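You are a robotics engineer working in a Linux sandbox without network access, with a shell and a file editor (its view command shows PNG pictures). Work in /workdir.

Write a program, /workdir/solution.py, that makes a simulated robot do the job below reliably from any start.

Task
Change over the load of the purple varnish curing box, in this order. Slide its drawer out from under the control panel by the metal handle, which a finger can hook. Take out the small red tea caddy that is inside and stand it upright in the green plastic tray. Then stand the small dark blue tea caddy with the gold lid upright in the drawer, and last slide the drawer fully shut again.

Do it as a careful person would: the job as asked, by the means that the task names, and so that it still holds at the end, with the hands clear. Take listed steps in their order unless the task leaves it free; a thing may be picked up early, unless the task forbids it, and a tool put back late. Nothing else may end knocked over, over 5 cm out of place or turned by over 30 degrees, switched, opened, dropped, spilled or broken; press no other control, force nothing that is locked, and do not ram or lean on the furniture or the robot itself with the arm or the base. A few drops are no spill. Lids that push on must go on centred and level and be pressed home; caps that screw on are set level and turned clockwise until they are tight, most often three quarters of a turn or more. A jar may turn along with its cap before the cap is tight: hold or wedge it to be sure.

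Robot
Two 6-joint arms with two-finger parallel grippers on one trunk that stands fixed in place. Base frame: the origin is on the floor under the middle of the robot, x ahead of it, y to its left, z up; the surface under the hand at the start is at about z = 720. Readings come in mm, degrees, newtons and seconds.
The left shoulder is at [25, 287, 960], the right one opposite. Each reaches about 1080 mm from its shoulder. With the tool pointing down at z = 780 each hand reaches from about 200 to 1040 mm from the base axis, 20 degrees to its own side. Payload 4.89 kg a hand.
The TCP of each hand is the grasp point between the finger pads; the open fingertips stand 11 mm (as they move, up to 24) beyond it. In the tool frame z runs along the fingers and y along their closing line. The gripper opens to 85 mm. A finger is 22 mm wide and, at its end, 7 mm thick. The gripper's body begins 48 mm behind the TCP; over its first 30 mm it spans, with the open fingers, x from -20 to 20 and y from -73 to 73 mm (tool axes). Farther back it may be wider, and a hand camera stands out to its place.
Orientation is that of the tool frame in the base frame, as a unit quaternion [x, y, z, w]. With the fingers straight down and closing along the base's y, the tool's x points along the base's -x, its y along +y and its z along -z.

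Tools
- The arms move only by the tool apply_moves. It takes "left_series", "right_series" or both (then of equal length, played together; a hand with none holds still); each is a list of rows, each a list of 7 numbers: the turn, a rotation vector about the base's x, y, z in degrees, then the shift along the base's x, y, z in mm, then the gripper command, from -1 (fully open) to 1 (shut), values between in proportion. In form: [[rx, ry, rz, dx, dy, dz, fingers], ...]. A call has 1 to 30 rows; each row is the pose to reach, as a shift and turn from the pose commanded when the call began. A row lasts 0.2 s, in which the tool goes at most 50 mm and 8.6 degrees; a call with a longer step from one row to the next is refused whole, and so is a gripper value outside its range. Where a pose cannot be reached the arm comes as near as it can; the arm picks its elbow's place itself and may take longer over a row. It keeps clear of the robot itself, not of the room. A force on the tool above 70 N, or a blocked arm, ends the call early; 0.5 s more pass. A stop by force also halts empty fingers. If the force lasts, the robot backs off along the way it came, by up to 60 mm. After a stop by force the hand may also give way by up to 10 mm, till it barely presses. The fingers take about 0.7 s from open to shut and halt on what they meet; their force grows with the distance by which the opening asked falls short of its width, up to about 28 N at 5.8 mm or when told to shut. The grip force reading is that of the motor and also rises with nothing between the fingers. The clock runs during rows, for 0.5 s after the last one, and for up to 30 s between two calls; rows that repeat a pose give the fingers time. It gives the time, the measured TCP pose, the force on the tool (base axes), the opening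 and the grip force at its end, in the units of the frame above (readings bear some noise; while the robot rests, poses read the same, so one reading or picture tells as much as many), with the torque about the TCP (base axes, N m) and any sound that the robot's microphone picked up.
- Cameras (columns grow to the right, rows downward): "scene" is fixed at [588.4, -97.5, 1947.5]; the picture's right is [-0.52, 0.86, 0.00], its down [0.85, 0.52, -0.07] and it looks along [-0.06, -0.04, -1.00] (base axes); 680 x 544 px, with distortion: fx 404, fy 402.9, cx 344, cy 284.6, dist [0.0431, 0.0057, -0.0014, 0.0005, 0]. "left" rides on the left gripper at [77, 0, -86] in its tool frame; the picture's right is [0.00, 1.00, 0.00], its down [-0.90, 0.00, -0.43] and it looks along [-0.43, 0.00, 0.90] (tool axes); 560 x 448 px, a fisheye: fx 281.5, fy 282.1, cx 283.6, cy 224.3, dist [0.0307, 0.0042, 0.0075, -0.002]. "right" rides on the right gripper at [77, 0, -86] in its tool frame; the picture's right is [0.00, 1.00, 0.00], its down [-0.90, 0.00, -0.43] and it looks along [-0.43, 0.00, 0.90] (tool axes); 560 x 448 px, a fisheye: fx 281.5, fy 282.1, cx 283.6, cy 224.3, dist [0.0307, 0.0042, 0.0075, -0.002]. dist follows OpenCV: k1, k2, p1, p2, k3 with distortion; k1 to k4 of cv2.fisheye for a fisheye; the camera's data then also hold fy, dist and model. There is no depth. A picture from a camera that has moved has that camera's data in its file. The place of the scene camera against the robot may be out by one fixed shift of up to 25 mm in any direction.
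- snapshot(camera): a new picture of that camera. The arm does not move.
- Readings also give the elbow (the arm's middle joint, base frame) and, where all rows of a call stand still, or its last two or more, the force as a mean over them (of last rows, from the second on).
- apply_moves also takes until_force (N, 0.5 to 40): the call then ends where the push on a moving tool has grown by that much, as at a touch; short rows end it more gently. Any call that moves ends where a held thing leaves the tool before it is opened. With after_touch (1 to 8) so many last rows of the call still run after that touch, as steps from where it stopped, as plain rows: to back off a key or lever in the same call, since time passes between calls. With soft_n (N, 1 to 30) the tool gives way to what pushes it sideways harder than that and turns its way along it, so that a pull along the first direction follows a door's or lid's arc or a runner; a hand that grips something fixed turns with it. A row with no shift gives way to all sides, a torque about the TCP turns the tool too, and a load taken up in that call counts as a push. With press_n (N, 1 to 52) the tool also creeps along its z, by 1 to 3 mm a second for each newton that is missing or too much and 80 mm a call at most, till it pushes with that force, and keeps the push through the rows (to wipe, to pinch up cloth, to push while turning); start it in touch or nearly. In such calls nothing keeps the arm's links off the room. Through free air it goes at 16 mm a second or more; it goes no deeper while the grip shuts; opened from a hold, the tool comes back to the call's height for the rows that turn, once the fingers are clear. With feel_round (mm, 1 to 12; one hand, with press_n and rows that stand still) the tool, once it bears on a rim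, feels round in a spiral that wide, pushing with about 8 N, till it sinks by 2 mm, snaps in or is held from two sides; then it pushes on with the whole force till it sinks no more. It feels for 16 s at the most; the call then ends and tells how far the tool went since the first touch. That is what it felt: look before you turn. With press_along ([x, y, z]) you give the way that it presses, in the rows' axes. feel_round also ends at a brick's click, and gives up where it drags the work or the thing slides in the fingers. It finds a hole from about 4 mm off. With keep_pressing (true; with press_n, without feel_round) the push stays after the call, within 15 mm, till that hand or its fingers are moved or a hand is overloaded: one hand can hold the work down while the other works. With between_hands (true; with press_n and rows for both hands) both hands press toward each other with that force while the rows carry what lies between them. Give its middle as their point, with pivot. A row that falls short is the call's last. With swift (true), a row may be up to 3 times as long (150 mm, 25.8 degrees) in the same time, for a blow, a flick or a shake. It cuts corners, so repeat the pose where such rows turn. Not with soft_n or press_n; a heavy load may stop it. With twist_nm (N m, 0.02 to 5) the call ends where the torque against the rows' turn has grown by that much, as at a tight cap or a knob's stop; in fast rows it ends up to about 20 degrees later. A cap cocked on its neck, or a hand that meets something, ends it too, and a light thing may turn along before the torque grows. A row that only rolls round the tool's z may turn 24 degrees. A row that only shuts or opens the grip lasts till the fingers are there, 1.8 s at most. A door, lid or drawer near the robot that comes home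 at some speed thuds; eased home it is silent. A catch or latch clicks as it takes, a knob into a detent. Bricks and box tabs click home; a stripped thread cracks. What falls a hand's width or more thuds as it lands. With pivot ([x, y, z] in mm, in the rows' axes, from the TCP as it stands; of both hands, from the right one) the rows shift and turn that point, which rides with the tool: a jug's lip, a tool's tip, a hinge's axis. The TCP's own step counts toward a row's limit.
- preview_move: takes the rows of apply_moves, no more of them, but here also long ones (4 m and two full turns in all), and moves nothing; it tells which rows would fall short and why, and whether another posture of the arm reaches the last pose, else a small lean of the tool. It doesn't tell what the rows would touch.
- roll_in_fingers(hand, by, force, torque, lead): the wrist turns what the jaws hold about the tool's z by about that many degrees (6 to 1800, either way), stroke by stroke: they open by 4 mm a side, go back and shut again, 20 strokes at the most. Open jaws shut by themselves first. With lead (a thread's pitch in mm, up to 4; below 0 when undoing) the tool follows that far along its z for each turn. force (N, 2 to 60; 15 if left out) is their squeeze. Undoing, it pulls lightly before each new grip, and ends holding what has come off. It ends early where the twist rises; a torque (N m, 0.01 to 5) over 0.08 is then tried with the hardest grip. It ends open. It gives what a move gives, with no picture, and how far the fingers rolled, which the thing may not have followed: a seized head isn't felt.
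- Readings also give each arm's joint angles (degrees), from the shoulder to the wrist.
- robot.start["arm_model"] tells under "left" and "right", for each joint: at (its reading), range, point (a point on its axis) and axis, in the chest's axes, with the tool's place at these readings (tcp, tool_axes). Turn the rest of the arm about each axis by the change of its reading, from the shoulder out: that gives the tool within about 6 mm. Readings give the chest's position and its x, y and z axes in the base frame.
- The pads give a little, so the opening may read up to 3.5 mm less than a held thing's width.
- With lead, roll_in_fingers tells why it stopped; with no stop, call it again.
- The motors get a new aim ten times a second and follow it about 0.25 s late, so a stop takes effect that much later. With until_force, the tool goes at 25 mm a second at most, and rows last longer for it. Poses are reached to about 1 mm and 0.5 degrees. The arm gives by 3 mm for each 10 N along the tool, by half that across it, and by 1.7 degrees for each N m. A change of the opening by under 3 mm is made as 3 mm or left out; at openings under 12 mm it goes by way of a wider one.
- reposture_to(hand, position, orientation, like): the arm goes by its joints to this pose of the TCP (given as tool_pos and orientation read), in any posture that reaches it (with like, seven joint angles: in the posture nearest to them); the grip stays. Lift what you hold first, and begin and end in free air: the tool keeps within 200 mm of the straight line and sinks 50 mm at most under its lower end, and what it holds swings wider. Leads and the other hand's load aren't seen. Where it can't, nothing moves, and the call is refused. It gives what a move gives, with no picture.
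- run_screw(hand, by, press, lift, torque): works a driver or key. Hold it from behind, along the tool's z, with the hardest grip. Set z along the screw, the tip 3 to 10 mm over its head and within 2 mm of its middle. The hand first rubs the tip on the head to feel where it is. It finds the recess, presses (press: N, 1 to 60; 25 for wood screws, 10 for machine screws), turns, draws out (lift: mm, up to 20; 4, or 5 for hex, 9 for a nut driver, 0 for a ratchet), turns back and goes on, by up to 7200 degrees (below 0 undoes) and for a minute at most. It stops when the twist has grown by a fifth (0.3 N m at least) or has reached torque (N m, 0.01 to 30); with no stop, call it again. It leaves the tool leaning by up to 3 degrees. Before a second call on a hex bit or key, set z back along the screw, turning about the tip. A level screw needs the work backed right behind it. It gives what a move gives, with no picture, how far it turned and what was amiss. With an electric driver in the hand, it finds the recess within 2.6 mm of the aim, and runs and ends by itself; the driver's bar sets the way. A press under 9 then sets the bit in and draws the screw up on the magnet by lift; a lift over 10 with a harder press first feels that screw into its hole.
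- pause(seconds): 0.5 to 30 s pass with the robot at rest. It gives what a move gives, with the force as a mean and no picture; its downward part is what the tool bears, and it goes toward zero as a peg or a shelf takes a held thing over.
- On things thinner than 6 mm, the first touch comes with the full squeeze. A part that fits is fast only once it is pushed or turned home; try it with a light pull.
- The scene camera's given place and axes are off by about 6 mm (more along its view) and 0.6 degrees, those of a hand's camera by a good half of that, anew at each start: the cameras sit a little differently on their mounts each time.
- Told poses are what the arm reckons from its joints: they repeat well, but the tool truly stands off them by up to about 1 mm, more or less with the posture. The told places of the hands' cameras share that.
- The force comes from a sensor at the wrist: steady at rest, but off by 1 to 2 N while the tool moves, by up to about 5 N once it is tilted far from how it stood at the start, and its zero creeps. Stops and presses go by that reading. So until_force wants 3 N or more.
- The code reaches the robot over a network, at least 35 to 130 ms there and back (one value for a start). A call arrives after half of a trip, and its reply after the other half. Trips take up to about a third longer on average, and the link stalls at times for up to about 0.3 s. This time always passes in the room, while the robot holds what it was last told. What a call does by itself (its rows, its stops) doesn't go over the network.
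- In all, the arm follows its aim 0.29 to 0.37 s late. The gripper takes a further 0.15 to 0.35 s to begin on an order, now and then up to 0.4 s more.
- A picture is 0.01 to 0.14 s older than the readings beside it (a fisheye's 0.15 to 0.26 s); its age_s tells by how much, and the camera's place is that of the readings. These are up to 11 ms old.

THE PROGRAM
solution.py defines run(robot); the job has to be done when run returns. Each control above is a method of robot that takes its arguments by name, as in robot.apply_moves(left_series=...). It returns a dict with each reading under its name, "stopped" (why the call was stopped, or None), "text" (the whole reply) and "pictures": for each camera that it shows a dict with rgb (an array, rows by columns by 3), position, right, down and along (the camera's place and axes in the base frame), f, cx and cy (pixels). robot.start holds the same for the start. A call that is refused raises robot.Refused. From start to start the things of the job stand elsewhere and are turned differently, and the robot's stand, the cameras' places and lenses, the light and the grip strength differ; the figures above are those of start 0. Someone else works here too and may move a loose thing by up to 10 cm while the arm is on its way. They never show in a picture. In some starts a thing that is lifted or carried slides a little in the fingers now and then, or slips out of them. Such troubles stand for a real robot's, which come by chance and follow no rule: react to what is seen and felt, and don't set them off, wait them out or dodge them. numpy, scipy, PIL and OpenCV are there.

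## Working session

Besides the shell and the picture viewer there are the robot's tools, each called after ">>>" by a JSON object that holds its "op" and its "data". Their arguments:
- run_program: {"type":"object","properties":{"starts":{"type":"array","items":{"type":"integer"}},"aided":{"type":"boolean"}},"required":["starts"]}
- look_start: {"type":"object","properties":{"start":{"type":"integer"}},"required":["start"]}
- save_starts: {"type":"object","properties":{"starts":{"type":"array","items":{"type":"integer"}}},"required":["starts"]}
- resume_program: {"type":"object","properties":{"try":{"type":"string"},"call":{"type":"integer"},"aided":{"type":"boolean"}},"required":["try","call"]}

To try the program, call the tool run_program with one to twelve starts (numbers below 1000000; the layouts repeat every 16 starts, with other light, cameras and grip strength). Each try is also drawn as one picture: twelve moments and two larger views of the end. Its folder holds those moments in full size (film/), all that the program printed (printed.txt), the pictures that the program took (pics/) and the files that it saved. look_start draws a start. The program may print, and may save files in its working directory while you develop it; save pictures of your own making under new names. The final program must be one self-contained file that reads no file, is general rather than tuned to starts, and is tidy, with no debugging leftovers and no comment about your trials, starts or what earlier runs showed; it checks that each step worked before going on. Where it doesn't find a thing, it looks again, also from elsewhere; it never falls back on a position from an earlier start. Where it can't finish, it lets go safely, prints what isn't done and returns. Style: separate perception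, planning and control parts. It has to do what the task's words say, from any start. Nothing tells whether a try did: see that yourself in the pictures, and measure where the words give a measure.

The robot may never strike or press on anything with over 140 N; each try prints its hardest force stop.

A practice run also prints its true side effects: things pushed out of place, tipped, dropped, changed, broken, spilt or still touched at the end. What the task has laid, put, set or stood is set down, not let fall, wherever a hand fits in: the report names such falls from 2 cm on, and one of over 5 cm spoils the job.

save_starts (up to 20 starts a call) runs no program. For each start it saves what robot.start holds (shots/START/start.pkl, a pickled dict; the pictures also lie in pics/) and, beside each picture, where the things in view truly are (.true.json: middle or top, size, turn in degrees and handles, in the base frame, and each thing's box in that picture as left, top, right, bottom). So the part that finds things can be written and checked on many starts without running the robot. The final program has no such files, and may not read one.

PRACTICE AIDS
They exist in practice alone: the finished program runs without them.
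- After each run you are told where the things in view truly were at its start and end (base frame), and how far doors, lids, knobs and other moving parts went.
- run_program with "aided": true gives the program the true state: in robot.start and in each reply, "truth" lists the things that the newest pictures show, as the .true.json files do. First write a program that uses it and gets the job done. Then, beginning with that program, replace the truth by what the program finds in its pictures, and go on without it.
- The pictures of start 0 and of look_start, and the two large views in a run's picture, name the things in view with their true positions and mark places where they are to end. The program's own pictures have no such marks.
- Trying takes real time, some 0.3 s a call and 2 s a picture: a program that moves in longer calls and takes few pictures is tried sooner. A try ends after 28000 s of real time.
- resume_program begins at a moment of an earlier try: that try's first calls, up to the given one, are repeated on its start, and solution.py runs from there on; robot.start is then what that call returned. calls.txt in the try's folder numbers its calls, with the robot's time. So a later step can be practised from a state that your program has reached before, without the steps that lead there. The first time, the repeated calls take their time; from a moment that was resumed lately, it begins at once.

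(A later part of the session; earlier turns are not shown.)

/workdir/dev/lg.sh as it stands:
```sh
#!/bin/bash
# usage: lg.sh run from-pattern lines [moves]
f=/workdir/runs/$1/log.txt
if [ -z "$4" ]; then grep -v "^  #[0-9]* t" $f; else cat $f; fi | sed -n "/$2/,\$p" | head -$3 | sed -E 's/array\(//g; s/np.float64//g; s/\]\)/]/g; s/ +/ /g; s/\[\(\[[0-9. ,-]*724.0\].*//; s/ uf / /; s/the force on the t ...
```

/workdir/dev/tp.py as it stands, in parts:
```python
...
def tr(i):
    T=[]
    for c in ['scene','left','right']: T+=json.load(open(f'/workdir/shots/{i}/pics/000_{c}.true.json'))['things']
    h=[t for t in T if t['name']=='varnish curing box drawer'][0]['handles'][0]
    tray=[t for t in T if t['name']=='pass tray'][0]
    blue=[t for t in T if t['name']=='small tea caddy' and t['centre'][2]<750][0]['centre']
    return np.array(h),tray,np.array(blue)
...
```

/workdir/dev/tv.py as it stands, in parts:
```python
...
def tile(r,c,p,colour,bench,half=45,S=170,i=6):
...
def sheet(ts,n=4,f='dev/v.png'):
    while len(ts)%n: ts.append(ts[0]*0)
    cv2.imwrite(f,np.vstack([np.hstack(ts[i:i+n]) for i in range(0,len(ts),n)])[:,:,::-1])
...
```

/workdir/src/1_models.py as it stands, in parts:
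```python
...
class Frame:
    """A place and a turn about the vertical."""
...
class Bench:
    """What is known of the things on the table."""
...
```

```bash
cd /workdir && cat > dev/tl.py <<'E'
exec(open('/workdir/dev/tv.py').read().rsplit("if __name__",1)[0])
import glob,functools
calib=functools.lru_cache(None)(calib)
def load(run,n):
    f=glob.glob(f'/workdir/runs/{run}/v{n:03d}_*.pkl')[0]; c=f.split('_')[-1][:-4]; r=pickle.load(open(f,'rb')); i=int(run.split('start')[1])%16
    return r,c,i
def truebench(r,i):
    h,tray,blue=tr(i); T=r['truth']
    d=[t for t in T if t['name']=='varnish curing box drawer']; t=[t for t in T if t['name']=='pass tray']
    t=t[0] if t else tray
    return Bench(Frame(np.r_[h[:2],720.],0.),d[0]['now'] if d else 200.,Frame(np.r_[t['top'][:2],720.],t['yaw']))
if __name__=='__main__':
    ts=[]
    for run,col,ns in [('008_start1','red',[47,50,52]),('008_start11','red',[71,57,89]),('008_start2','blue',[73,75,78]),('008_start7','blue',[77,80,82,86,103,115,121,158]),('008_start0','red',[33])]:
        for n in ns:
            r,c,i=load(run,n); cs=[t for t in r['truth'] if t['name']=='small tea caddy']; t=cs[0 if col=='red' else 1]
            ts.append(tile(r,c,t['centre'],col,truebench(r,i),i=i,S=200,half=50))
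    sheet(ts,4)
E
python3 dev/tl.py; dev/lg.sh 008_start7 "#147 snap" 16 m; grep "snap" runs/008_start11/log.txt | sed -E 's/.*\(\[\[(.*)/\1/' | uniq -c
```

```text
 #147 snap right [([309.0, -63.0, 742.0], 0), ([832.0, 59.0, 776.0], 90)] 
 find_caddies [([830.9, 56.9, 776. ], [-0.1, -1. , 0. ], 0.93, 1)]
 #148 t374.2 r n3 [ 0.1 -0. 0.2 0.5 -0.5 0.4 -0.9] -> [829.1 47.3 830. 82.3 0.1 44.9] F [1.6, 3.9, 1.2] gap 80.5 []
 #149 t376.7 r n9 [ 0. 0. 0. 0.6 0.5 -44.8 -0.9] uf6.0 -> [829.7 47.7 786.2 82.1 0. 44.9] F [1.6, 3.8, 1.6] gap 80.5 []
 #150 t378.6 r n3 [0. 0. 0. 0. 0. 0. 1.] -> [829.7 47.6 786. 82.2 0.1 44.8] F [1.7, 3.9, 1.7] gap 48.0 []
 #151 t380.3 r n5 [ 0. 0. 0. 0. 0. 45. 1.] -> [829.9 47.9 830.8 82.3 0. 44.8] F [1.4, 4.0, 0.3] gap 48.0 []
 #152 t382.3 r n6 [ 0. 0. 0. 0. 0. 69.2 1. ] -> [830.1 48. 899.8 82.2 0.1 44.8] F [1.2, 3.8, 0.2] gap 48.0 []
 #153 t386.4 r n17 [-45.1 -4.3 25.1 -65.9 -19.1 0.1 1. ] -> [764.6 29.1 899.8 108.7 -0.1 0.2] F [0.7, 0.8, -0.9] gap 48.0 []
 #154 t390.5 r n17 [-38.8 -24. 24.9 93.8 -19.4 0.2 1. ] -> [858.1 9.6 900.1 134.6 -0.2 -44.9] F [-0.3, -1.4, -0.7] gap 48.0 []
 #155 t394.5 r n16 [ 0. 0. 0. 0.3 0.1 -75.9 1. ] uf5.0 -> [858.5 9.3 824.3 134.6 -0.2 -44.9] F [0.5, -1.6, -0.3] gap 46.5 []
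 #156 t395.1 r n8 [ 0. 0. 0. -0.1 0.4 -30.1 1. ] uf5.0 -> [858.2 9.2 823.2 134.6 -0.2 -44.9] F [0.7, -1.4, -0.4] gap 20.8 stopped in row 1 (right hand): the held thing left the tool; the commanded pose is now t
Setback: the blue caddy slipped from the fingers.
 #157 t397.2 r n7 [ 0. 0. 0. 0. 0. 76.8 1. ] -> [858.3 9.4 900.4 134.6 -0.2 -44.9] F [1.2, -1.4, -0.9] gap 0.0 []
 #158 snap right [([309.0, -63.0, 742.0], 0), ([867.0, 0.0, 770.0], 0)] 
 find_caddies []
 #159 t401.0 r n13 [ 27.2 18.1 -21.6 -80. -27.5 38.4 1. ] -> [778.5 -18. 938.4 112.4 0.1 -12.5] F [1.1, 0.2, -0.2] gap 0.0 []
      3 989.0, 50.0, 788.0]], 0.0)]
      4 789.0, 50.0, 788.0]], 200.0)]
     29 790.0, 50.0, 788.0]], 198.7)]
```

View /workdir/dev/v.png

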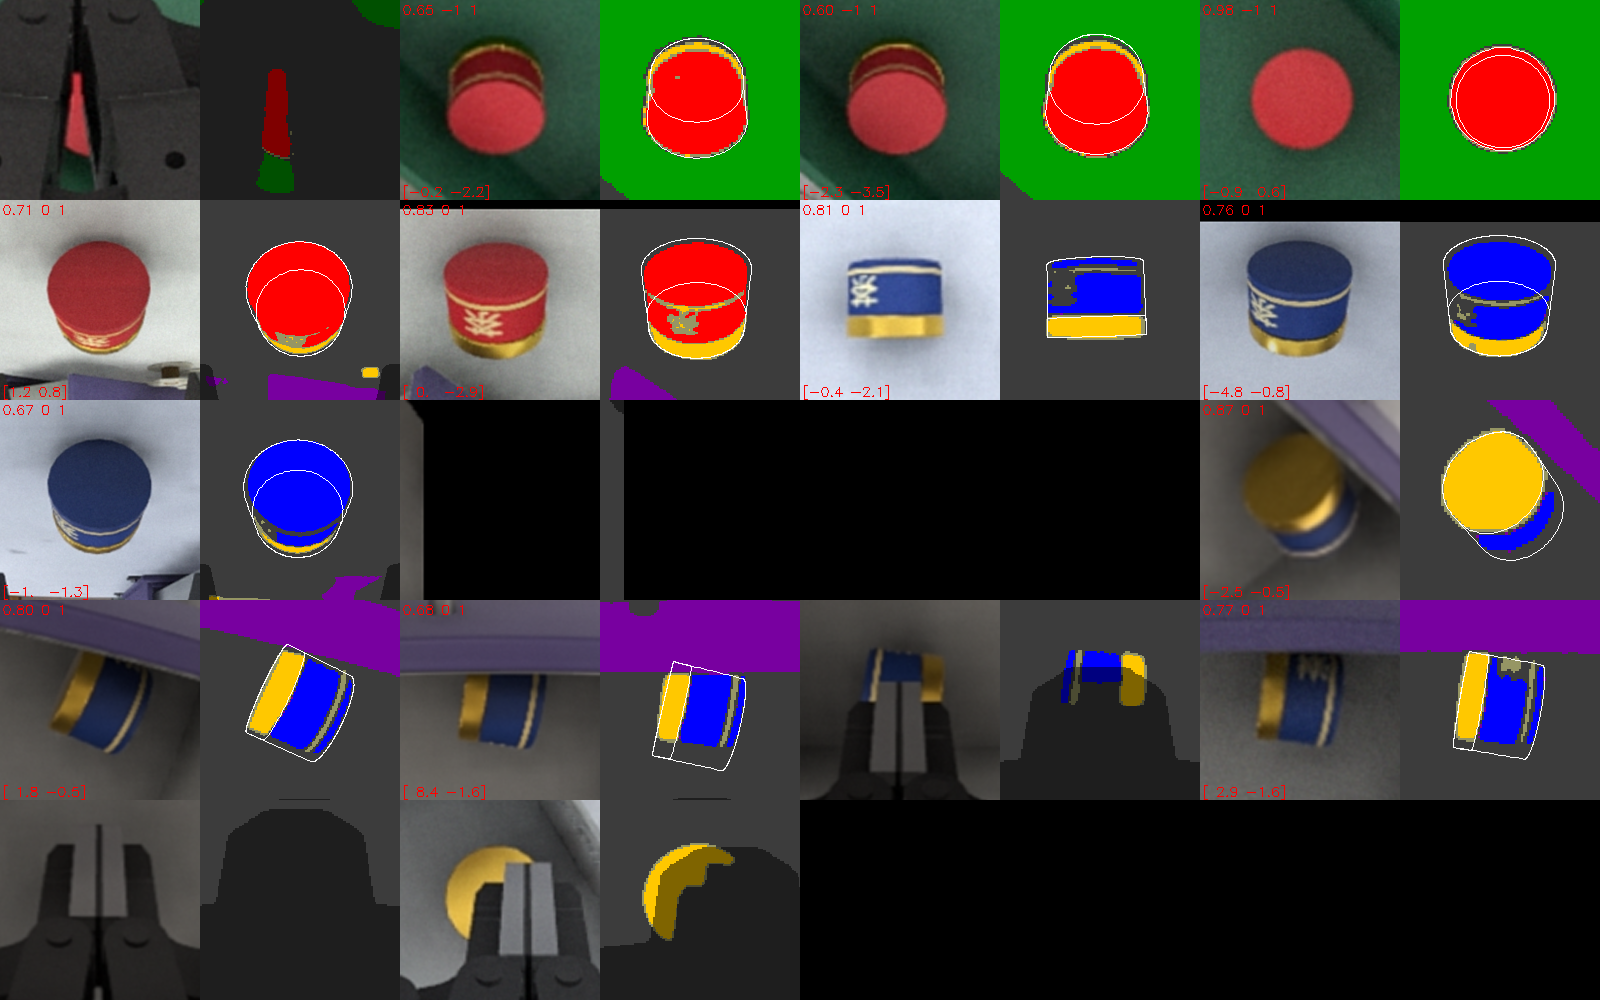

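```bash
cd /workdir && ls && wc -l src/* && cat src/1_models.py src/2_*.py
```

```text
dev
pics
runs
shots
solution.py
src
src_v1
start0
  315 src/1_models.py
  326 src/2_perception.py
  391 src/3_planning.py
  101 src/4_control.py
  346 src/5_job.py
 1479 total
"""Change over the load of the varnish curing box.

The parts, in order: models of the things and of the hand, perception (outlines of
the models fitted to colour masks), planning (a search for clear, reachable poses),
control (moves that stop on touch) and the job, which checks each step.

Units are mm, degrees and newtons, in the base frame unless said otherwise. A pose
is (x, y, z, yaw, lean, pitch): at zero angles the fingers point down and close
along y; pitch tips them forward about their closing line, lean tips that line, and
yaw turns the whole about the vertical.
"""
import itertools
from copy import copy
from dataclasses import dataclass, field, replace
from functools import lru_cache

import cv2
import numpy as np
from scipy.ndimage import map_coordinates
from scipy.optimize import minimize
from scipy.spatial.transform import Rotation

# ======================================================================================
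# Models
# ======================================================================================

TABLE_Z = 720.0
UP = np.array([0.0, 0.0, 1.0])

CADDY_RADIUS, CADDY_HEIGHT, LID_HEIGHT = 24.0, 36.0, 9.0

# The tray's frame: on the table under its middle, x along its long side.
TRAY_HALF, TRAY_HEIGHT, TRAY_FLOOR, TRAY_WALL = np.array([150.0, 110.0]), 70.0, 4.0, 8.0

# The box's frame: on the table under the middle of the shut drawer's handle bar, x
# into the box. Blocks are given by their lowest and their highest corner.
BAR_HEIGHT, BAR_RADIUS = 68.0, 5.7
BAR_BENDS = ((10, -50), (0, -42), (0, 42), (10, 50))
DRAWER_TRAVEL, DRAWER_FLOOR = 200.0, 32.0
BOX_FACE = 51.0
BOX_BODY = ((BOX_FACE, -162, 0), (351, 162, 225))
BOX_HOOD = ((BOX_FACE, -162, 108), BOX_BODY[1])
BOX_PLINTH = ((45, -170, 0), (357, 170, 12))
BOX_CONTROLS = (((37, -150, 160), (BOX_FACE, 150, 205)), ((30, 92, 147), (BOX_FACE, 148, 203)))
DRAWER_FRONT = ((36, -158, 17), (49, 158, 113))
DRAWER_INSIDE = ((54, -144, DRAWER_FLOOR), (292, 144, 99))
DRAWER_WALL = 6.0
HANDLE = ((-6, -54, 0), (36, 54, BAR_HEIGHT + 6))

# The robot's trunk, measured from the table's level: plate, mast and the arms' feet.
TRUNK = (((-160, -560, 0), (170, 560, 90)), ((-160, -50, 0), (-50, 50, 1200)),
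         ((-40, 320, 0), (160, 520, 320)), ((-40, -520, 0), (160, -320, 320)))
LINK_RADIUS = 46.0

# The hand, in its tool frame.
FULL_GAP, SHUT = 85.0, 0.0
FINGER_HALF_WIDTH = 11.0
TOOL_DOWN = np.diag([-1.0, 1.0, -1.0])
CAMERA_PLACE = np.array([77.0, 0.0, -86.0])


class Setback(Exception):
    """A step went wrong and may be tried again."""


class Unfinished(Exception):
    """The job cannot go on."""


def unit(vectors):
    return vectors / np.linalg.norm(vectors, axis=-1, keepdims=True)


def wrap(degrees):
    return (degrees + 180.0) % 360.0 - 180.0


def heading(degrees):
    return np.array([np.cos(np.radians(degrees)), np.sin(np.radians(degrees)), 0.0])


def bearing(vector):
    return float(np.degrees(np.arctan2(vector[1], vector[0])))


def apart(first, second):
    """The distance between two places, seen from above."""
    return float(np.hypot(first[0] - second[0], first[1] - second[1]))


def across(direction):
    """Two unit vectors at right angles to a direction and to each other."""
    first = unit(np.cross(direction, np.eye(3)[np.argmin(np.abs(direction))]))
    return first, np.cross(direction, first)


def orientation(poses):
    """The tool's axes, as columns, for one pose or an array of them."""
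    angles = np.asarray(poses, float)[..., 3:] * (1, 1, -1)
    turns = Rotation.from_euler("ZXY", angles.reshape(-1, 3), degrees=True).as_matrix()
    return (turns @ TOOL_DOWN).reshape(angles.shape[:-1] + (3, 3))


def pose_of(position, quaternion):
    turn = Rotation.from_matrix(Rotation.from_quat(quaternion).as_matrix() @ TOOL_DOWN)
    return np.r_[position, turn.as_euler("ZXY", degrees=True) * (1, 1, -1)]


def shifted(pose, shift):
    return pose + np.r_[shift, 0, 0, 0]


def backed(pose, distance):
    """A pose drawn back along its own fingers."""
    return shifted(pose, -distance * orientation(pose)[:, 2])


def corners(block):
    return np.array(list(itertools.product(*zip(*block))), float)


def cylinder(centre, axis, radius, levels, count=24):
    """Points on circles round an axis, at the given levels along it."""
    first, second = across(axis)
    angles = np.linspace(0, 2 * np.pi, count, endpoint=False)[:, None]
    ring = centre + radius * (np.cos(angles) * first + np.sin(angles) * second)
    return np.vstack([ring + level * axis for level in levels])


def walls(inside, thickness, from_within):
    """Blocks that stand for a compartment's walls. All beyond the walls counts as solid,
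    so that no grip lands on a wall or straddles it."""
    (x0, y0, _), (x1, y1, top) = inside
    t = 40.0 if from_within else thickness
    if not from_within:
        return [((x0 - t, y0 - t, 0), (x1 + t, y1 + t, top))]
    return [((x0 - t, y0 - t, 0), (x0, y1 + t, top)), ((x1, y0 - t, 0), (x1 + t, y1 + t, top)),
            ((x0, y0 - t, 0), (x1, y0, top)), ((x0, y1, 0), (x1, y1 + t, top))]


def fingertip_reach(gap):
    """How far the fingertips stand beyond the TCP."""
    return np.interp(gap, (0, 48, 62, 85), (24, 21.5, 18.5, 11))


def finger_parts(gap):
    """The fingers and their links at an opening, as tapered blocks of eight corners."""
    pad, tip = gap / 2, fingertip_reach(gap)
    knuckle_y = np.interp(gap, (0, 48, 85), (60, 66, 70))
    knuckle_z = np.interp(gap, (0, 48, 85), (-62, -76, -88))
    sections = [(FINGER_HALF_WIDTH, pad, pad + 7, tip), (FINGER_HALF_WIDTH, pad, pad + 14, tip - 9),
                (FINGER_HALF_WIDTH, pad, pad + 14, tip - 36), (15, pad, pad + 31, tip - 45),
                (20, 0, knuckle_y, knuckle_z + 5), (20, 0, knuckle_y, knuckle_z),
                (20, 0, 38, -102)]
    return [np.array([(x, side * y, z) for half, inner, outer, z in pair
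                      for x in (-half, half) for y in (inner, outer)], float)
            for side in (-1, 1) for pair in zip(sections, sections[1:])]


@lru_cache
def hand_points(gap):
    """Points on the hand's surface: fingers, body, camera, its stalk and the plug."""
    blocks = finger_parts(gap) + [
        corners(((65, -16, -116), (101, 16, -80))), corners(((38, -6, -126), (70, 6, -100))),
        corners(((-56, -19, -122), (-30, 19, -81)))]
    points = [cylinder(np.zeros(3), UP, 39, np.arange(-200, -99, 20), 16)]
    for block in blocks:
        grid = block.reshape(2, 2, 2, 3)
        for axis in range(3):
            ends = np.moveaxis(grid, axis, 0)
            count = 2 + int(np.linalg.norm(ends[1] - ends[0], axis=-1).max() // 14)
            grid = np.moveaxis(np.linspace(ends[0], ends[1], count), 0, axis)
        outer = np.ones(grid.shape[:3], bool)
        outer[1:-1, 1:-1, 1:-1] = False
        points.append(grid[outer])
    return np.unique(np.vstack(points).round(1), axis=0)


@dataclass(frozen=True)
class Frame:
    """A place and a turn about the vertical."""
    origin: np.ndarray
    yaw: float

    @property
    def axes(self):
        return np.array([heading(self.yaw), heading(self.yaw + 90), UP])

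    def to_base(self, points):
        return self.origin + np.asarray(points, float) @ self.axes

    def to_local(self, points):
        return (points - self.origin) @ self.axes.T

    def pulled(self, distance):
        return Frame(self.to_base((-distance, 0, 0)), self.yaw)


@dataclass(frozen=True)
class Bin:
    """The open part of a compartment: a block in a frame, its foot being the floor."""
    frame: Frame
    block: tuple

    @property
    def floor(self):
        return self.frame.origin[2] + self.block[0][2]

    @property
    def middle(self):
        return np.r_[self.frame.to_base(np.mean(self.block, axis=0))[:2], self.floor]

    def covers(self, point, margin=0.0):
        local = self.frame.to_local(point)[:2]
        low, high = np.array(self.block)[:, :2]
        return bool(np.all(local > low + margin) and np.all(local < high - margin))

    def spots(self, margin, count):
        """A grid of points on the floor that keep a margin from the walls."""
        low, high = np.array(self.block, float)
        xs, ys = np.linspace(low[:2] + margin, high[:2] - margin, count).T
        return self.frame.to_base([(x, y, low[2]) for x in xs for y in ys])


def moved(before, after):
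    """Whether a tray, which looks the same after half a turn, stands clearly elsewhere."""
    return apart(before.origin, after.origin) > 25 or abs(wrap(2 * (before.yaw - after.yaw))) > 20


TABLE = Frame(np.array([0.0, 0.0, TABLE_Z]), 0.0)
TABLE_MIDDLE = np.array([650.0, 0.0, TABLE_Z])
WORK_AREA = Bin(TABLE, ((170, -900, 0), (1250, 900, 0)))


@dataclass(frozen=True)
class Caddy:
    """A caddy as seen: its middle, the way from there to its lid, how well the outline
    fits (1 at best) and whether enough of its body showed to tell its colour."""
    centre: np.ndarray
    axis: np.ndarray
    fit: float = 0.0
    colour_seen: bool = False

    @property
    def upright(self):
        return self.axis[2] > 0.7

    @property
    def lying(self):
        return abs(self.axis[2]) < 0.7

    @property
    def half_height(self):
        """From its middle down to its lowest point."""
        cosine = min(1.0, abs(self.axis[2]))
        return CADDY_HEIGHT / 2 * cosine + CADDY_RADIUS * np.sqrt(1 - cosine ** 2)

    @property
    def foot(self):
        return self.centre - self.half_height * UP

    def points(self, start=0.0, end=CADDY_HEIGHT):
        levels = np.array([start, end]) - CADDY_HEIGHT / 2
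        return cylinder(self.centre, self.axis, CADDY_RADIUS, levels)


@dataclass
class Bench:
    """What is known of the things on the table."""
    box: Frame = None
    extension: float = 0.0
    tray: Frame = None
    caddies: dict = field(default_factory=dict)
    bare_spots: list = field(default_factory=list)

    @property
    def drawer(self):
        return self.box.pulled(self.extension)

    def bins(self):
        found = {}
        if self.tray is not None:
            half = TRAY_HALF - TRAY_WALL
            found["tray"] = Bin(self.tray, ((*-half, TRAY_FLOOR), (*half, TRAY_HEIGHT)))
        if self.box is not None and self.extension > 2 * CADDY_RADIUS:
            low, high = DRAWER_INSIDE
            found["drawer"] = Bin(self.drawer, (low, (BOX_FACE + self.extension, *high[1:])))
        return found

    def floor_under(self, point):
        return max([TABLE_Z] + [b.floor for b in self.bins().values() if b.covers(point)])

    def obstacles(self, without=None, at=None):
        """(frame, block) pairs for all that is in the way of work at a point, but for
        the "handle", the caddy of one colour or all "caddies"."""
        bins = self.bins()
        within = [name for name in bins if at is not None and bins[name].covers(at)]
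        found = [(TABLE, block) for block in TRUNK]
        if self.box is not None:
            body = BOX_HOOD if "drawer" in within else BOX_BODY
            found += [(self.box, block) for block in (body, BOX_PLINTH, *BOX_CONTROLS)]
            found += [(self.drawer, block) for block in
                      (DRAWER_FRONT, *walls(DRAWER_INSIDE, DRAWER_WALL, "drawer" in within))]
            if without != "handle":
                found.append((self.drawer, HANDLE))
        if self.tray is not None:
            found += [(self.tray, block) for block in
                      walls(bins["tray"].block, TRAY_WALL, "tray" in within)]
        for colour, caddy in self.caddies.items():
            if without not in (colour, "caddies"):
                reach = np.array([CADDY_RADIUS + 4, CADDY_RADIUS + 4, caddy.half_height])
                found.append((Frame(caddy.centre, 0.0), (-reach, reach)))
        return found


# ======================================================================================
# Perception
# ======================================================================================

# Hue from, hue to, least saturation; after the table has been made white.
COLOURS = {"purple": (238, 285, 0.15), "green": (120, 180, 0.22), "gold": (26, 62, 0.42),
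           "red": (335, 15, 0.42), "blue": (210, 240, 0.25), "print": (15, 75, 0.2)}
GOOD_FIT = 0.7


def disc(radius):
    return cv2.getStructuringElement(cv2.MORPH_ELLIPSE, (2 * int(radius) + 1,) * 2)


def morph(mask, operation, radius):
    return cv2.morphologyEx(mask.astype(np.uint8), operation, disc(radius)) > 0


def patches(mask, least_area):
    """The connected patches of a mask as (mask, middle pixel), the largest first."""
    _, labels, stats, middles = cv2.connectedComponentsWithStats(mask.astype(np.uint8))
    areas = stats[:, cv2.CC_STAT_AREA]
    return [(labels == i, middles[i]) for i in np.argsort(-areas) if i and areas[i] >= least_area]


def colour_masks(rgb):
    image = cv2.GaussianBlur(rgb.astype(np.float32), (0, 0), 0.8)
    high, low = image.max(axis=2), image.min(axis=2)
    pale = (high - low < 0.25 * high) & (high >= np.percentile(high, 55))
    white = np.median(image[pale], axis=0) if pale.any() else np.ones(3, np.float32)
    hue, saturation, value = cv2.split(cv2.cvtColor(image * (white.mean() / white),
                                                    cv2.COLOR_RGB2HSV))
    coloured = saturation * value > 7
    masks = {name: coloured & (saturation > least) & ((hue - first) % 360 < (last - first) % 360)
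             for name, (first, last, least) in COLOURS.items()}
    uneven = cv2.morphologyEx(value, cv2.MORPH_GRADIENT, disc(2)) > 0.15 * value
    masks["bare"] = (saturation < 0.12) & (value > 0.6 * white.mean()) & ~uneven
    return masks


class View:
    """A picture with its camera's geometry, its colour masks and its blind parts."""

    def __init__(self, picture, pose=None, gap=None, offset=(0, 0, 0)):
        self.position = np.array(picture["position"], float)
        self.axes = np.array([picture["right"], picture["down"], picture["along"]], float)
        self.focal = np.array([picture["f"], picture.get("fy", picture["f"])], float)
        self.middle = np.array([picture["cx"], picture["cy"]], float)
        self.lens = np.r_[picture.get("dist", []), np.zeros(5)][:5]
        self.fisheye = picture.get("model") == "fisheye"
        self.masks = colour_masks(picture["rgb"])
        self.blind = morph(picture["rgb"].max(axis=2) < 3, cv2.MORPH_OPEN, 3)
        if pose is not None:
            self.position += orientation(pose) @ offset
            self.blind |= self._hand_mask(pose, gap)

    def _hand_mask(self, pose, gap):
        mask = np.zeros(self.blind.shape, bool)
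        for part in finger_parts(gap):
            mask |= self.drawn(pose[:3] + part @ orientation(pose).T)
        return morph(mask, cv2.MORPH_DILATE, 6)

    def project(self, points):
        x, y, z = ((points - self.position) @ self.axes.T).T
        if self.fisheye:
            radius = np.hypot(x, y) + 1e-9
            angle = np.arctan2(radius, z)
            scale = angle * np.polyval(np.r_[self.lens[3::-1], 1], np.minimum(angle, 1.5) ** 2)
            flat = np.c_[x, y] * (scale / radius)[:, None]
        else:
            k1, k2, p1, p2, k3 = self.lens
            x, y = x / z, y / z
            r2 = np.minimum(x * x + y * y, 1.5)
            scale = 1 + r2 * (k1 + r2 * (k2 + r2 * k3))
            flat = np.c_[x * scale + 2 * p1 * x * y + p2 * (r2 + 2 * x * x),
                         y * scale + 2 * p2 * x * y + p1 * (r2 + 2 * y * y)]
        return flat * self.focal + self.middle

    def rays(self, pixels):
        flat = ((np.asarray(pixels, float) - self.middle) / self.focal).reshape(-1, 1, 2)
        if self.fisheye:
            flat = cv2.fisheye.undistortPoints(flat, np.eye(3), self.lens[:4])
        else:
            flat = cv2.undistortPoints(flat, np.eye(3), self.lens)
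        return unit(np.c_[flat[:, 0], np.ones(len(flat))] @ self.axes)

    def on_level(self, pixels, z):
        """Where the pixels' rays meet a level; far away for rays that do not."""
        rays = self.rays(pixels)
        return self.position + rays * ((z - self.position[2]) / np.minimum(rays[:, 2:], -0.02))

    def scale_at(self, point):
        """Pixels per mm."""
        return self.focal.mean() / np.linalg.norm(point - self.position)

    def outline(self, points):
        """The outline in the picture of the convex solid round some points."""
        rays = unit(points - self.position)
        middle = unit(rays.mean(axis=0))
        flat = rays @ np.array(across(middle)).T / np.maximum(rays @ middle, 1e-3)[:, None]
        ring = rays[cv2.convexHull(flat.astype(np.float32), returnPoints=False)[:, 0]]
        onward = np.roll(ring, -1, axis=0)
        longest = np.linalg.norm(onward - ring, axis=1).max() * self.focal.mean()
        dense = np.linspace(ring, onward, int(np.clip(longest / 2, 2, 80)), endpoint=False, axis=1)
        return self.project(self.position + dense.reshape(-1, 3))

    def drawn(self, points):
        canvas = np.zeros(self.blind.shape, np.uint8)
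        cv2.fillPoly(canvas, [self.outline(points).clip(-1e4, 1e4).round().astype(np.int32)], 1)
        return canvas > 0

    def share_shown(self, points):
        """How much of a solid's outline lies in the picture and off its blind parts."""
        area = cv2.contourArea(self.outline(points).astype(np.float32))
        return min(1.0, (self.drawn(points) & ~self.blind).sum() / max(1.0, area))


class Evidence:
    """Weights for and against a thing in each pixel, to be summed inside its outline."""

    def __init__(self, view, weights):
        self.view = view
        self.sums = np.pad(np.where(view.blind, 0.0, weights), 1).cumsum(axis=1)

    def within(self, points):
        """The sum inside the outline, taken as an integral along it."""
        ring = self.view.outline(points)
        onward = np.roll(ring, -1, axis=0)
        sense = np.sign(np.sum(ring[:, 0] * onward[:, 1] - ring[:, 1] * onward[:, 0]))
        limit = np.array(self.sums.shape[::-1]) - 1.001
        at = np.clip((ring + onward) / 2 + (0.5, 1.0), 0, limit)
        (col, row), (right, down) = at.astype(int).T, (at % 1).T
        upper = self.sums[row, col] * (1 - right) + self.sums[row, col + 1] * right
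        lower = self.sums[row + 1, col] * (1 - right) + self.sums[row + 1, col + 1] * right
        return sense * np.dot(upper * (1 - down) + lower * down, onward[:, 1] - ring[:, 1])


def climb(score, starts, steps):
    """The best (parameters, score) that local searches from some starts reach."""
    def search(start, scale, tolerance):
        simplex = np.vstack([start, start + scale * np.diag(steps)])
        options = dict(initial_simplex=simplex, xatol=tolerance, fatol=np.inf, maxfev=300)
        return minimize(lambda p: -score(p), start, method="Nelder-Mead", options=options)

    rough = min((search(np.array(s, float), 1.0, 1.0) for s in starts), key=lambda r: r.fun)
    fine = search(rough.x, 0.3, 0.05)
    return fine.x, -fine.fun


def camera_offset(picture, pose, gap):
    """How far a hand camera sits from its given place, in the tool frame. It is found
    from the edges of the two dark finger pads, whose place is known."""
    view, axes = View(picture), orientation(pose)
    shade = cv2.GaussianBlur(np.log(picture["rgb"].max(axis=2) + 10.0), (0, 0), 1.0)
    y, z = gap / 2 + 1.2, fingertip_reach(gap)
    edges = [((-9, y, z), (9, y, z), -1), ((-11, y, z - 2), (-11, y, z - 32), -1),
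             ((11, y + 1.3, z - 2), (11, y + 1.3, z - 34), 1)]
    pairs = np.concatenate([np.linspace(start, end, 12) + [[(0, 0.7 * k * lighter, 0)] for k in (1, -1)]
                            for start, end, lighter in edges], axis=1)
    pairs = np.concatenate([pairs, pairs * (1, -1, 1)], axis=1)

    def contrast(offsets):
        points = pose[:3] + (pairs - np.reshape(offsets, (-1, 1, 1, 3))) @ axes.T
        pixels = view.project(points.reshape(-1, 3))
        values = map_coordinates(shade, pixels.T[::-1], order=1, mode="nearest")
        light, dark = np.moveaxis(values.reshape(points.shape[:3]), 1, 0)
        return np.tanh((light - dark) / 0.6).mean(axis=1)

    grid = np.array(list(itertools.product(range(-12, 13), range(-8, 9), range(-16, 17))), float)
    best, score = climb(lambda p: contrast(p)[0], [grid[np.argmax(contrast(grid))]], (1, 1, 1))
    return best if score > 0.4 else np.zeros(3)


def fit_frame(evidence, solid, starts):
    """The frame on the table in which a solid's outline best covers the evidence."""
    def frame(p):
        return Frame(np.array([p[0], p[1], TABLE_Z]), p[2])

    best, score = climb(lambda p: evidence.within(frame(p).to_base(solid)), starts, (30, 30, 8))
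    return frame(best), score


def find_box(view, extension=0.0):
    """The box's frame from its purple outline, or None."""
    purple = morph(view.masks["purple"], cv2.MORPH_OPEN, 1)
    found = patches(morph(purple, cv2.MORPH_CLOSE, 8), 1500)
    if not found:
        return None
    patch, pixel = found[0]
    filled = patch.astype(np.uint8)
    cv2.drawContours(filled, cv2.findContours(filled, cv2.RETR_EXTERNAL,
                                              cv2.CHAIN_APPROX_SIMPLE)[0], -1, 1, -1)
    solid = np.vstack([corners(BOX_BODY), corners(BOX_PLINTH),
                       corners(DRAWER_FRONT) - (extension, 0, 0)])
    middle = view.on_level(pixel, TABLE_Z + BOX_BODY[1][2] / 2)[0]
    yaws = bearing(middle) + np.array([-25, 0, 25])
    starts = [(*(middle - depth * heading(yaw))[:2], yaw) for yaw in yaws for depth in (80, 200)]
    box, score = fit_frame(Evidence(view, np.where(filled, 1.0, -0.7)), solid, starts)
    facing = abs(wrap(box.yaw - bearing(box.origin))) < 45
    return box if facing and score > 0.7 * (filled & ~view.blind).sum() else None


def find_bar(view, drawer):
    """The frame of the drawer from its handle bar, a pale rod before purple, or None."""
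    purple = morph(view.masks["purple"], cv2.MORPH_OPEN, 1)
    z = drawer.origin[2] + BAR_HEIGHT
    width = 2 * BAR_RADIUS * view.scale_at(np.r_[drawer.origin[:2], z])
    holes = morph(purple, cv2.MORPH_CLOSE, 2 * width) & ~purple & ~view.masks["gold"]
    rods = morph(holes & ~view.blind, cv2.MORPH_OPEN, width / 4)
    starts = []
    for _, pixel in patches(rods, 2 * width ** 2):
        middle = view.on_level(pixel, z)[0]
        if np.linalg.norm((middle - drawer.origin)[:2]) < 70:
            starts.append(middle[:2])
    if not starts:
        return None

    bends = np.array([(*bend, BAR_HEIGHT) for bend in BAR_BENDS])
    pieces = [cylinder(a, unit(b - a), BAR_RADIUS, (0, np.linalg.norm(b - a)), 12)
              for a, b in zip(bends, bends[1:])]
    evidence = Evidence(view, np.where(holes, 1.0, -1.0))

    def frame(p):
        return Frame(np.r_[p, drawer.origin[2]], drawer.yaw)

    best, score = climb(lambda p: sum(evidence.within(frame(p).to_base(piece)) for piece in pieces),
                        starts, (4, 6))
    area = sum(view.drawn(frame(best).to_base(piece)).sum() for piece in pieces)
    return frame(best) if score > GOOD_FIT * area else None


def find_tray(view, near=None):
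    """The tray's frame from its green outline, and how much of it is seen; or None."""
    green = morph(morph(view.masks["green"], cv2.MORPH_OPEN, 1), cv2.MORPH_CLOSE, 3)
    rows, cols = np.nonzero(green)
    if len(rows) < 800:
        return None
    points = view.on_level(np.c_[cols, rows], TABLE_Z + TRAY_HEIGHT / 2)
    focus, reach = (np.array([500.0, 0.0]), 600) if near is None else (near.origin[:2], 330)
    close = np.linalg.norm(points[:, :2] - focus, axis=1) < reach
    green[rows[~close], cols[~close]] = False
    if close.sum() < 800:
        return None
    middle = np.median(points[close, :2], axis=0)
    starts = [(*middle, yaw) for yaw in range(0, 180, 30)]
    if near is not None:
        starts.append((*near.origin[:2], near.yaw))
    solid = np.vstack([corners(((*-TRAY_HALF, TRAY_HEIGHT - 4), (*TRAY_HALF, TRAY_HEIGHT))),
                       corners(((*(8 - TRAY_HALF), 0), (*(TRAY_HALF - 8), 0)))])
    tray, _ = fit_frame(Evidence(view, np.where(green, 1.0, -0.3)), solid, starts)
    drawn = view.drawn(tray.to_base(solid)) & ~view.blind
    if (drawn & green).sum() < 0.85 * (green & ~view.blind).sum():
        return None
    return tray, (drawn & green).sum() / drawn.sum() * view.share_shown(tray.to_base(solid))


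def overlap(first, second, slack=1.0):
    return ((first & second).sum() + slack) / ((first | second).sum() + slack)


def fit_caddy(view, patch, colour, centre, floor):
    """The way of standing or lying that best explains a patch of lid and body."""
    lid = patch & morph(view.masks["gold"], cv2.MORPH_OPEN, 2.2 * view.scale_at(centre))
    as_lid = Evidence(view, np.where(lid, 1.0, -1.0))
    as_body = Evidence(view, np.where(lid, -1.0, np.where(patch, 1.0, -0.5)))

    def front(caddy):
        """Whether the lid faces the camera, and the part that does."""
        lid_first = np.dot(view.position - caddy.centre, caddy.axis) > 0
        seam = CADDY_HEIGHT - LID_HEIGHT
        return lid_first, caddy.points(start=seam) if lid_first else caddy.points(end=seam)

    def score(caddy):
        lid_first, part = front(caddy)
        near, far = (as_lid, as_body) if lid_first else (as_body, as_lid)
        return far.within(caddy.points()) + near.within(part) - far.within(part)

    def on_end(sense):
        return lambda p: Caddy(np.r_[p, floor + CADDY_HEIGHT / 2], sense * UP)

    def on_side(p):
        return Caddy(np.r_[p[:2], floor + CADDY_RADIUS], heading(p[2]))

    turned = max(((*centre[:2], yaw) for yaw in range(0, 360, 30)), key=lambda p: score(on_side(p)))
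    fits = []
    for model, start in ((on_end(1), centre[:2]), (on_end(-1), centre[:2]), (on_side, turned)):
        best, value = climb(lambda p: score(model(p)), [start], (5, 5, 12)[:len(start)])
        fits.append((value, model(best)))
    caddy = max(fits, key=lambda fit: fit[0])[1]
    whole = view.drawn(caddy.points())
    shown = whole & ~view.blind
    lid_first, part = front(caddy)
    lid_shown = shown & (view.drawn(part) == lid_first)
    fit = (overlap(shown, patch) + overlap(lid_shown, lid, 0.03 * whole.sum())) / 2
    body = shown & ~lid_shown
    return replace(caddy, fit=fit * min(1.0, 0.2 + view.share_shown(caddy.points())),
                   colour_seen=(body & view.masks[colour]).sum() > max(0.1 * body.sum(), 15))


def find_caddies(view, colour, bench):
    """All that looks like the caddy of this colour, the best fit first."""
    other = view.masks["blue" if colour == "red" else "red"]
    core = morph(view.masks["gold"] | view.masks[colour], cv2.MORPH_OPEN, 1)
    joined = morph(core | (view.masks["print"] & morph(core, cv2.MORPH_DILATE, 2)),
                   cv2.MORPH_CLOSE, 3)
    found = []
    for patch, pixel in patches(joined & ~view.blind, 40):
        floor = bench.floor_under(view.on_level(pixel, TABLE_Z + DRAWER_FLOOR + CADDY_RADIUS)[0])
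        centre = view.on_level(pixel, floor + CADDY_RADIUS)[0]
        size = patch.sum() / (np.pi * (CADDY_RADIUS * view.scale_at(centre)) ** 2)
        if not (0.4 < size < 2.2 and WORK_AREA.covers(centre)):
            continue
        caddy = fit_caddy(view, patch, colour, centre, floor)
        drawn = view.drawn(caddy.points())
        rival = (drawn & other).sum() > max((drawn & view.masks[colour]).sum(), 0.03 * drawn.sum())
        if caddy.fit > 0.5 and not rival:
            found.append(caddy)
    return sorted(found, key=lambda caddy: -caddy.fit)


def find_bare_spots(view):
    """Points on the table round which it is white and even."""
    bare = view.masks["bare"]
    return [spot for spot in WORK_AREA.spots(200, 13)
            if (inside := bare[view.drawn(cylinder(spot, UP, 120, [0]))]).size
            and inside.mean() > 0.99]
```

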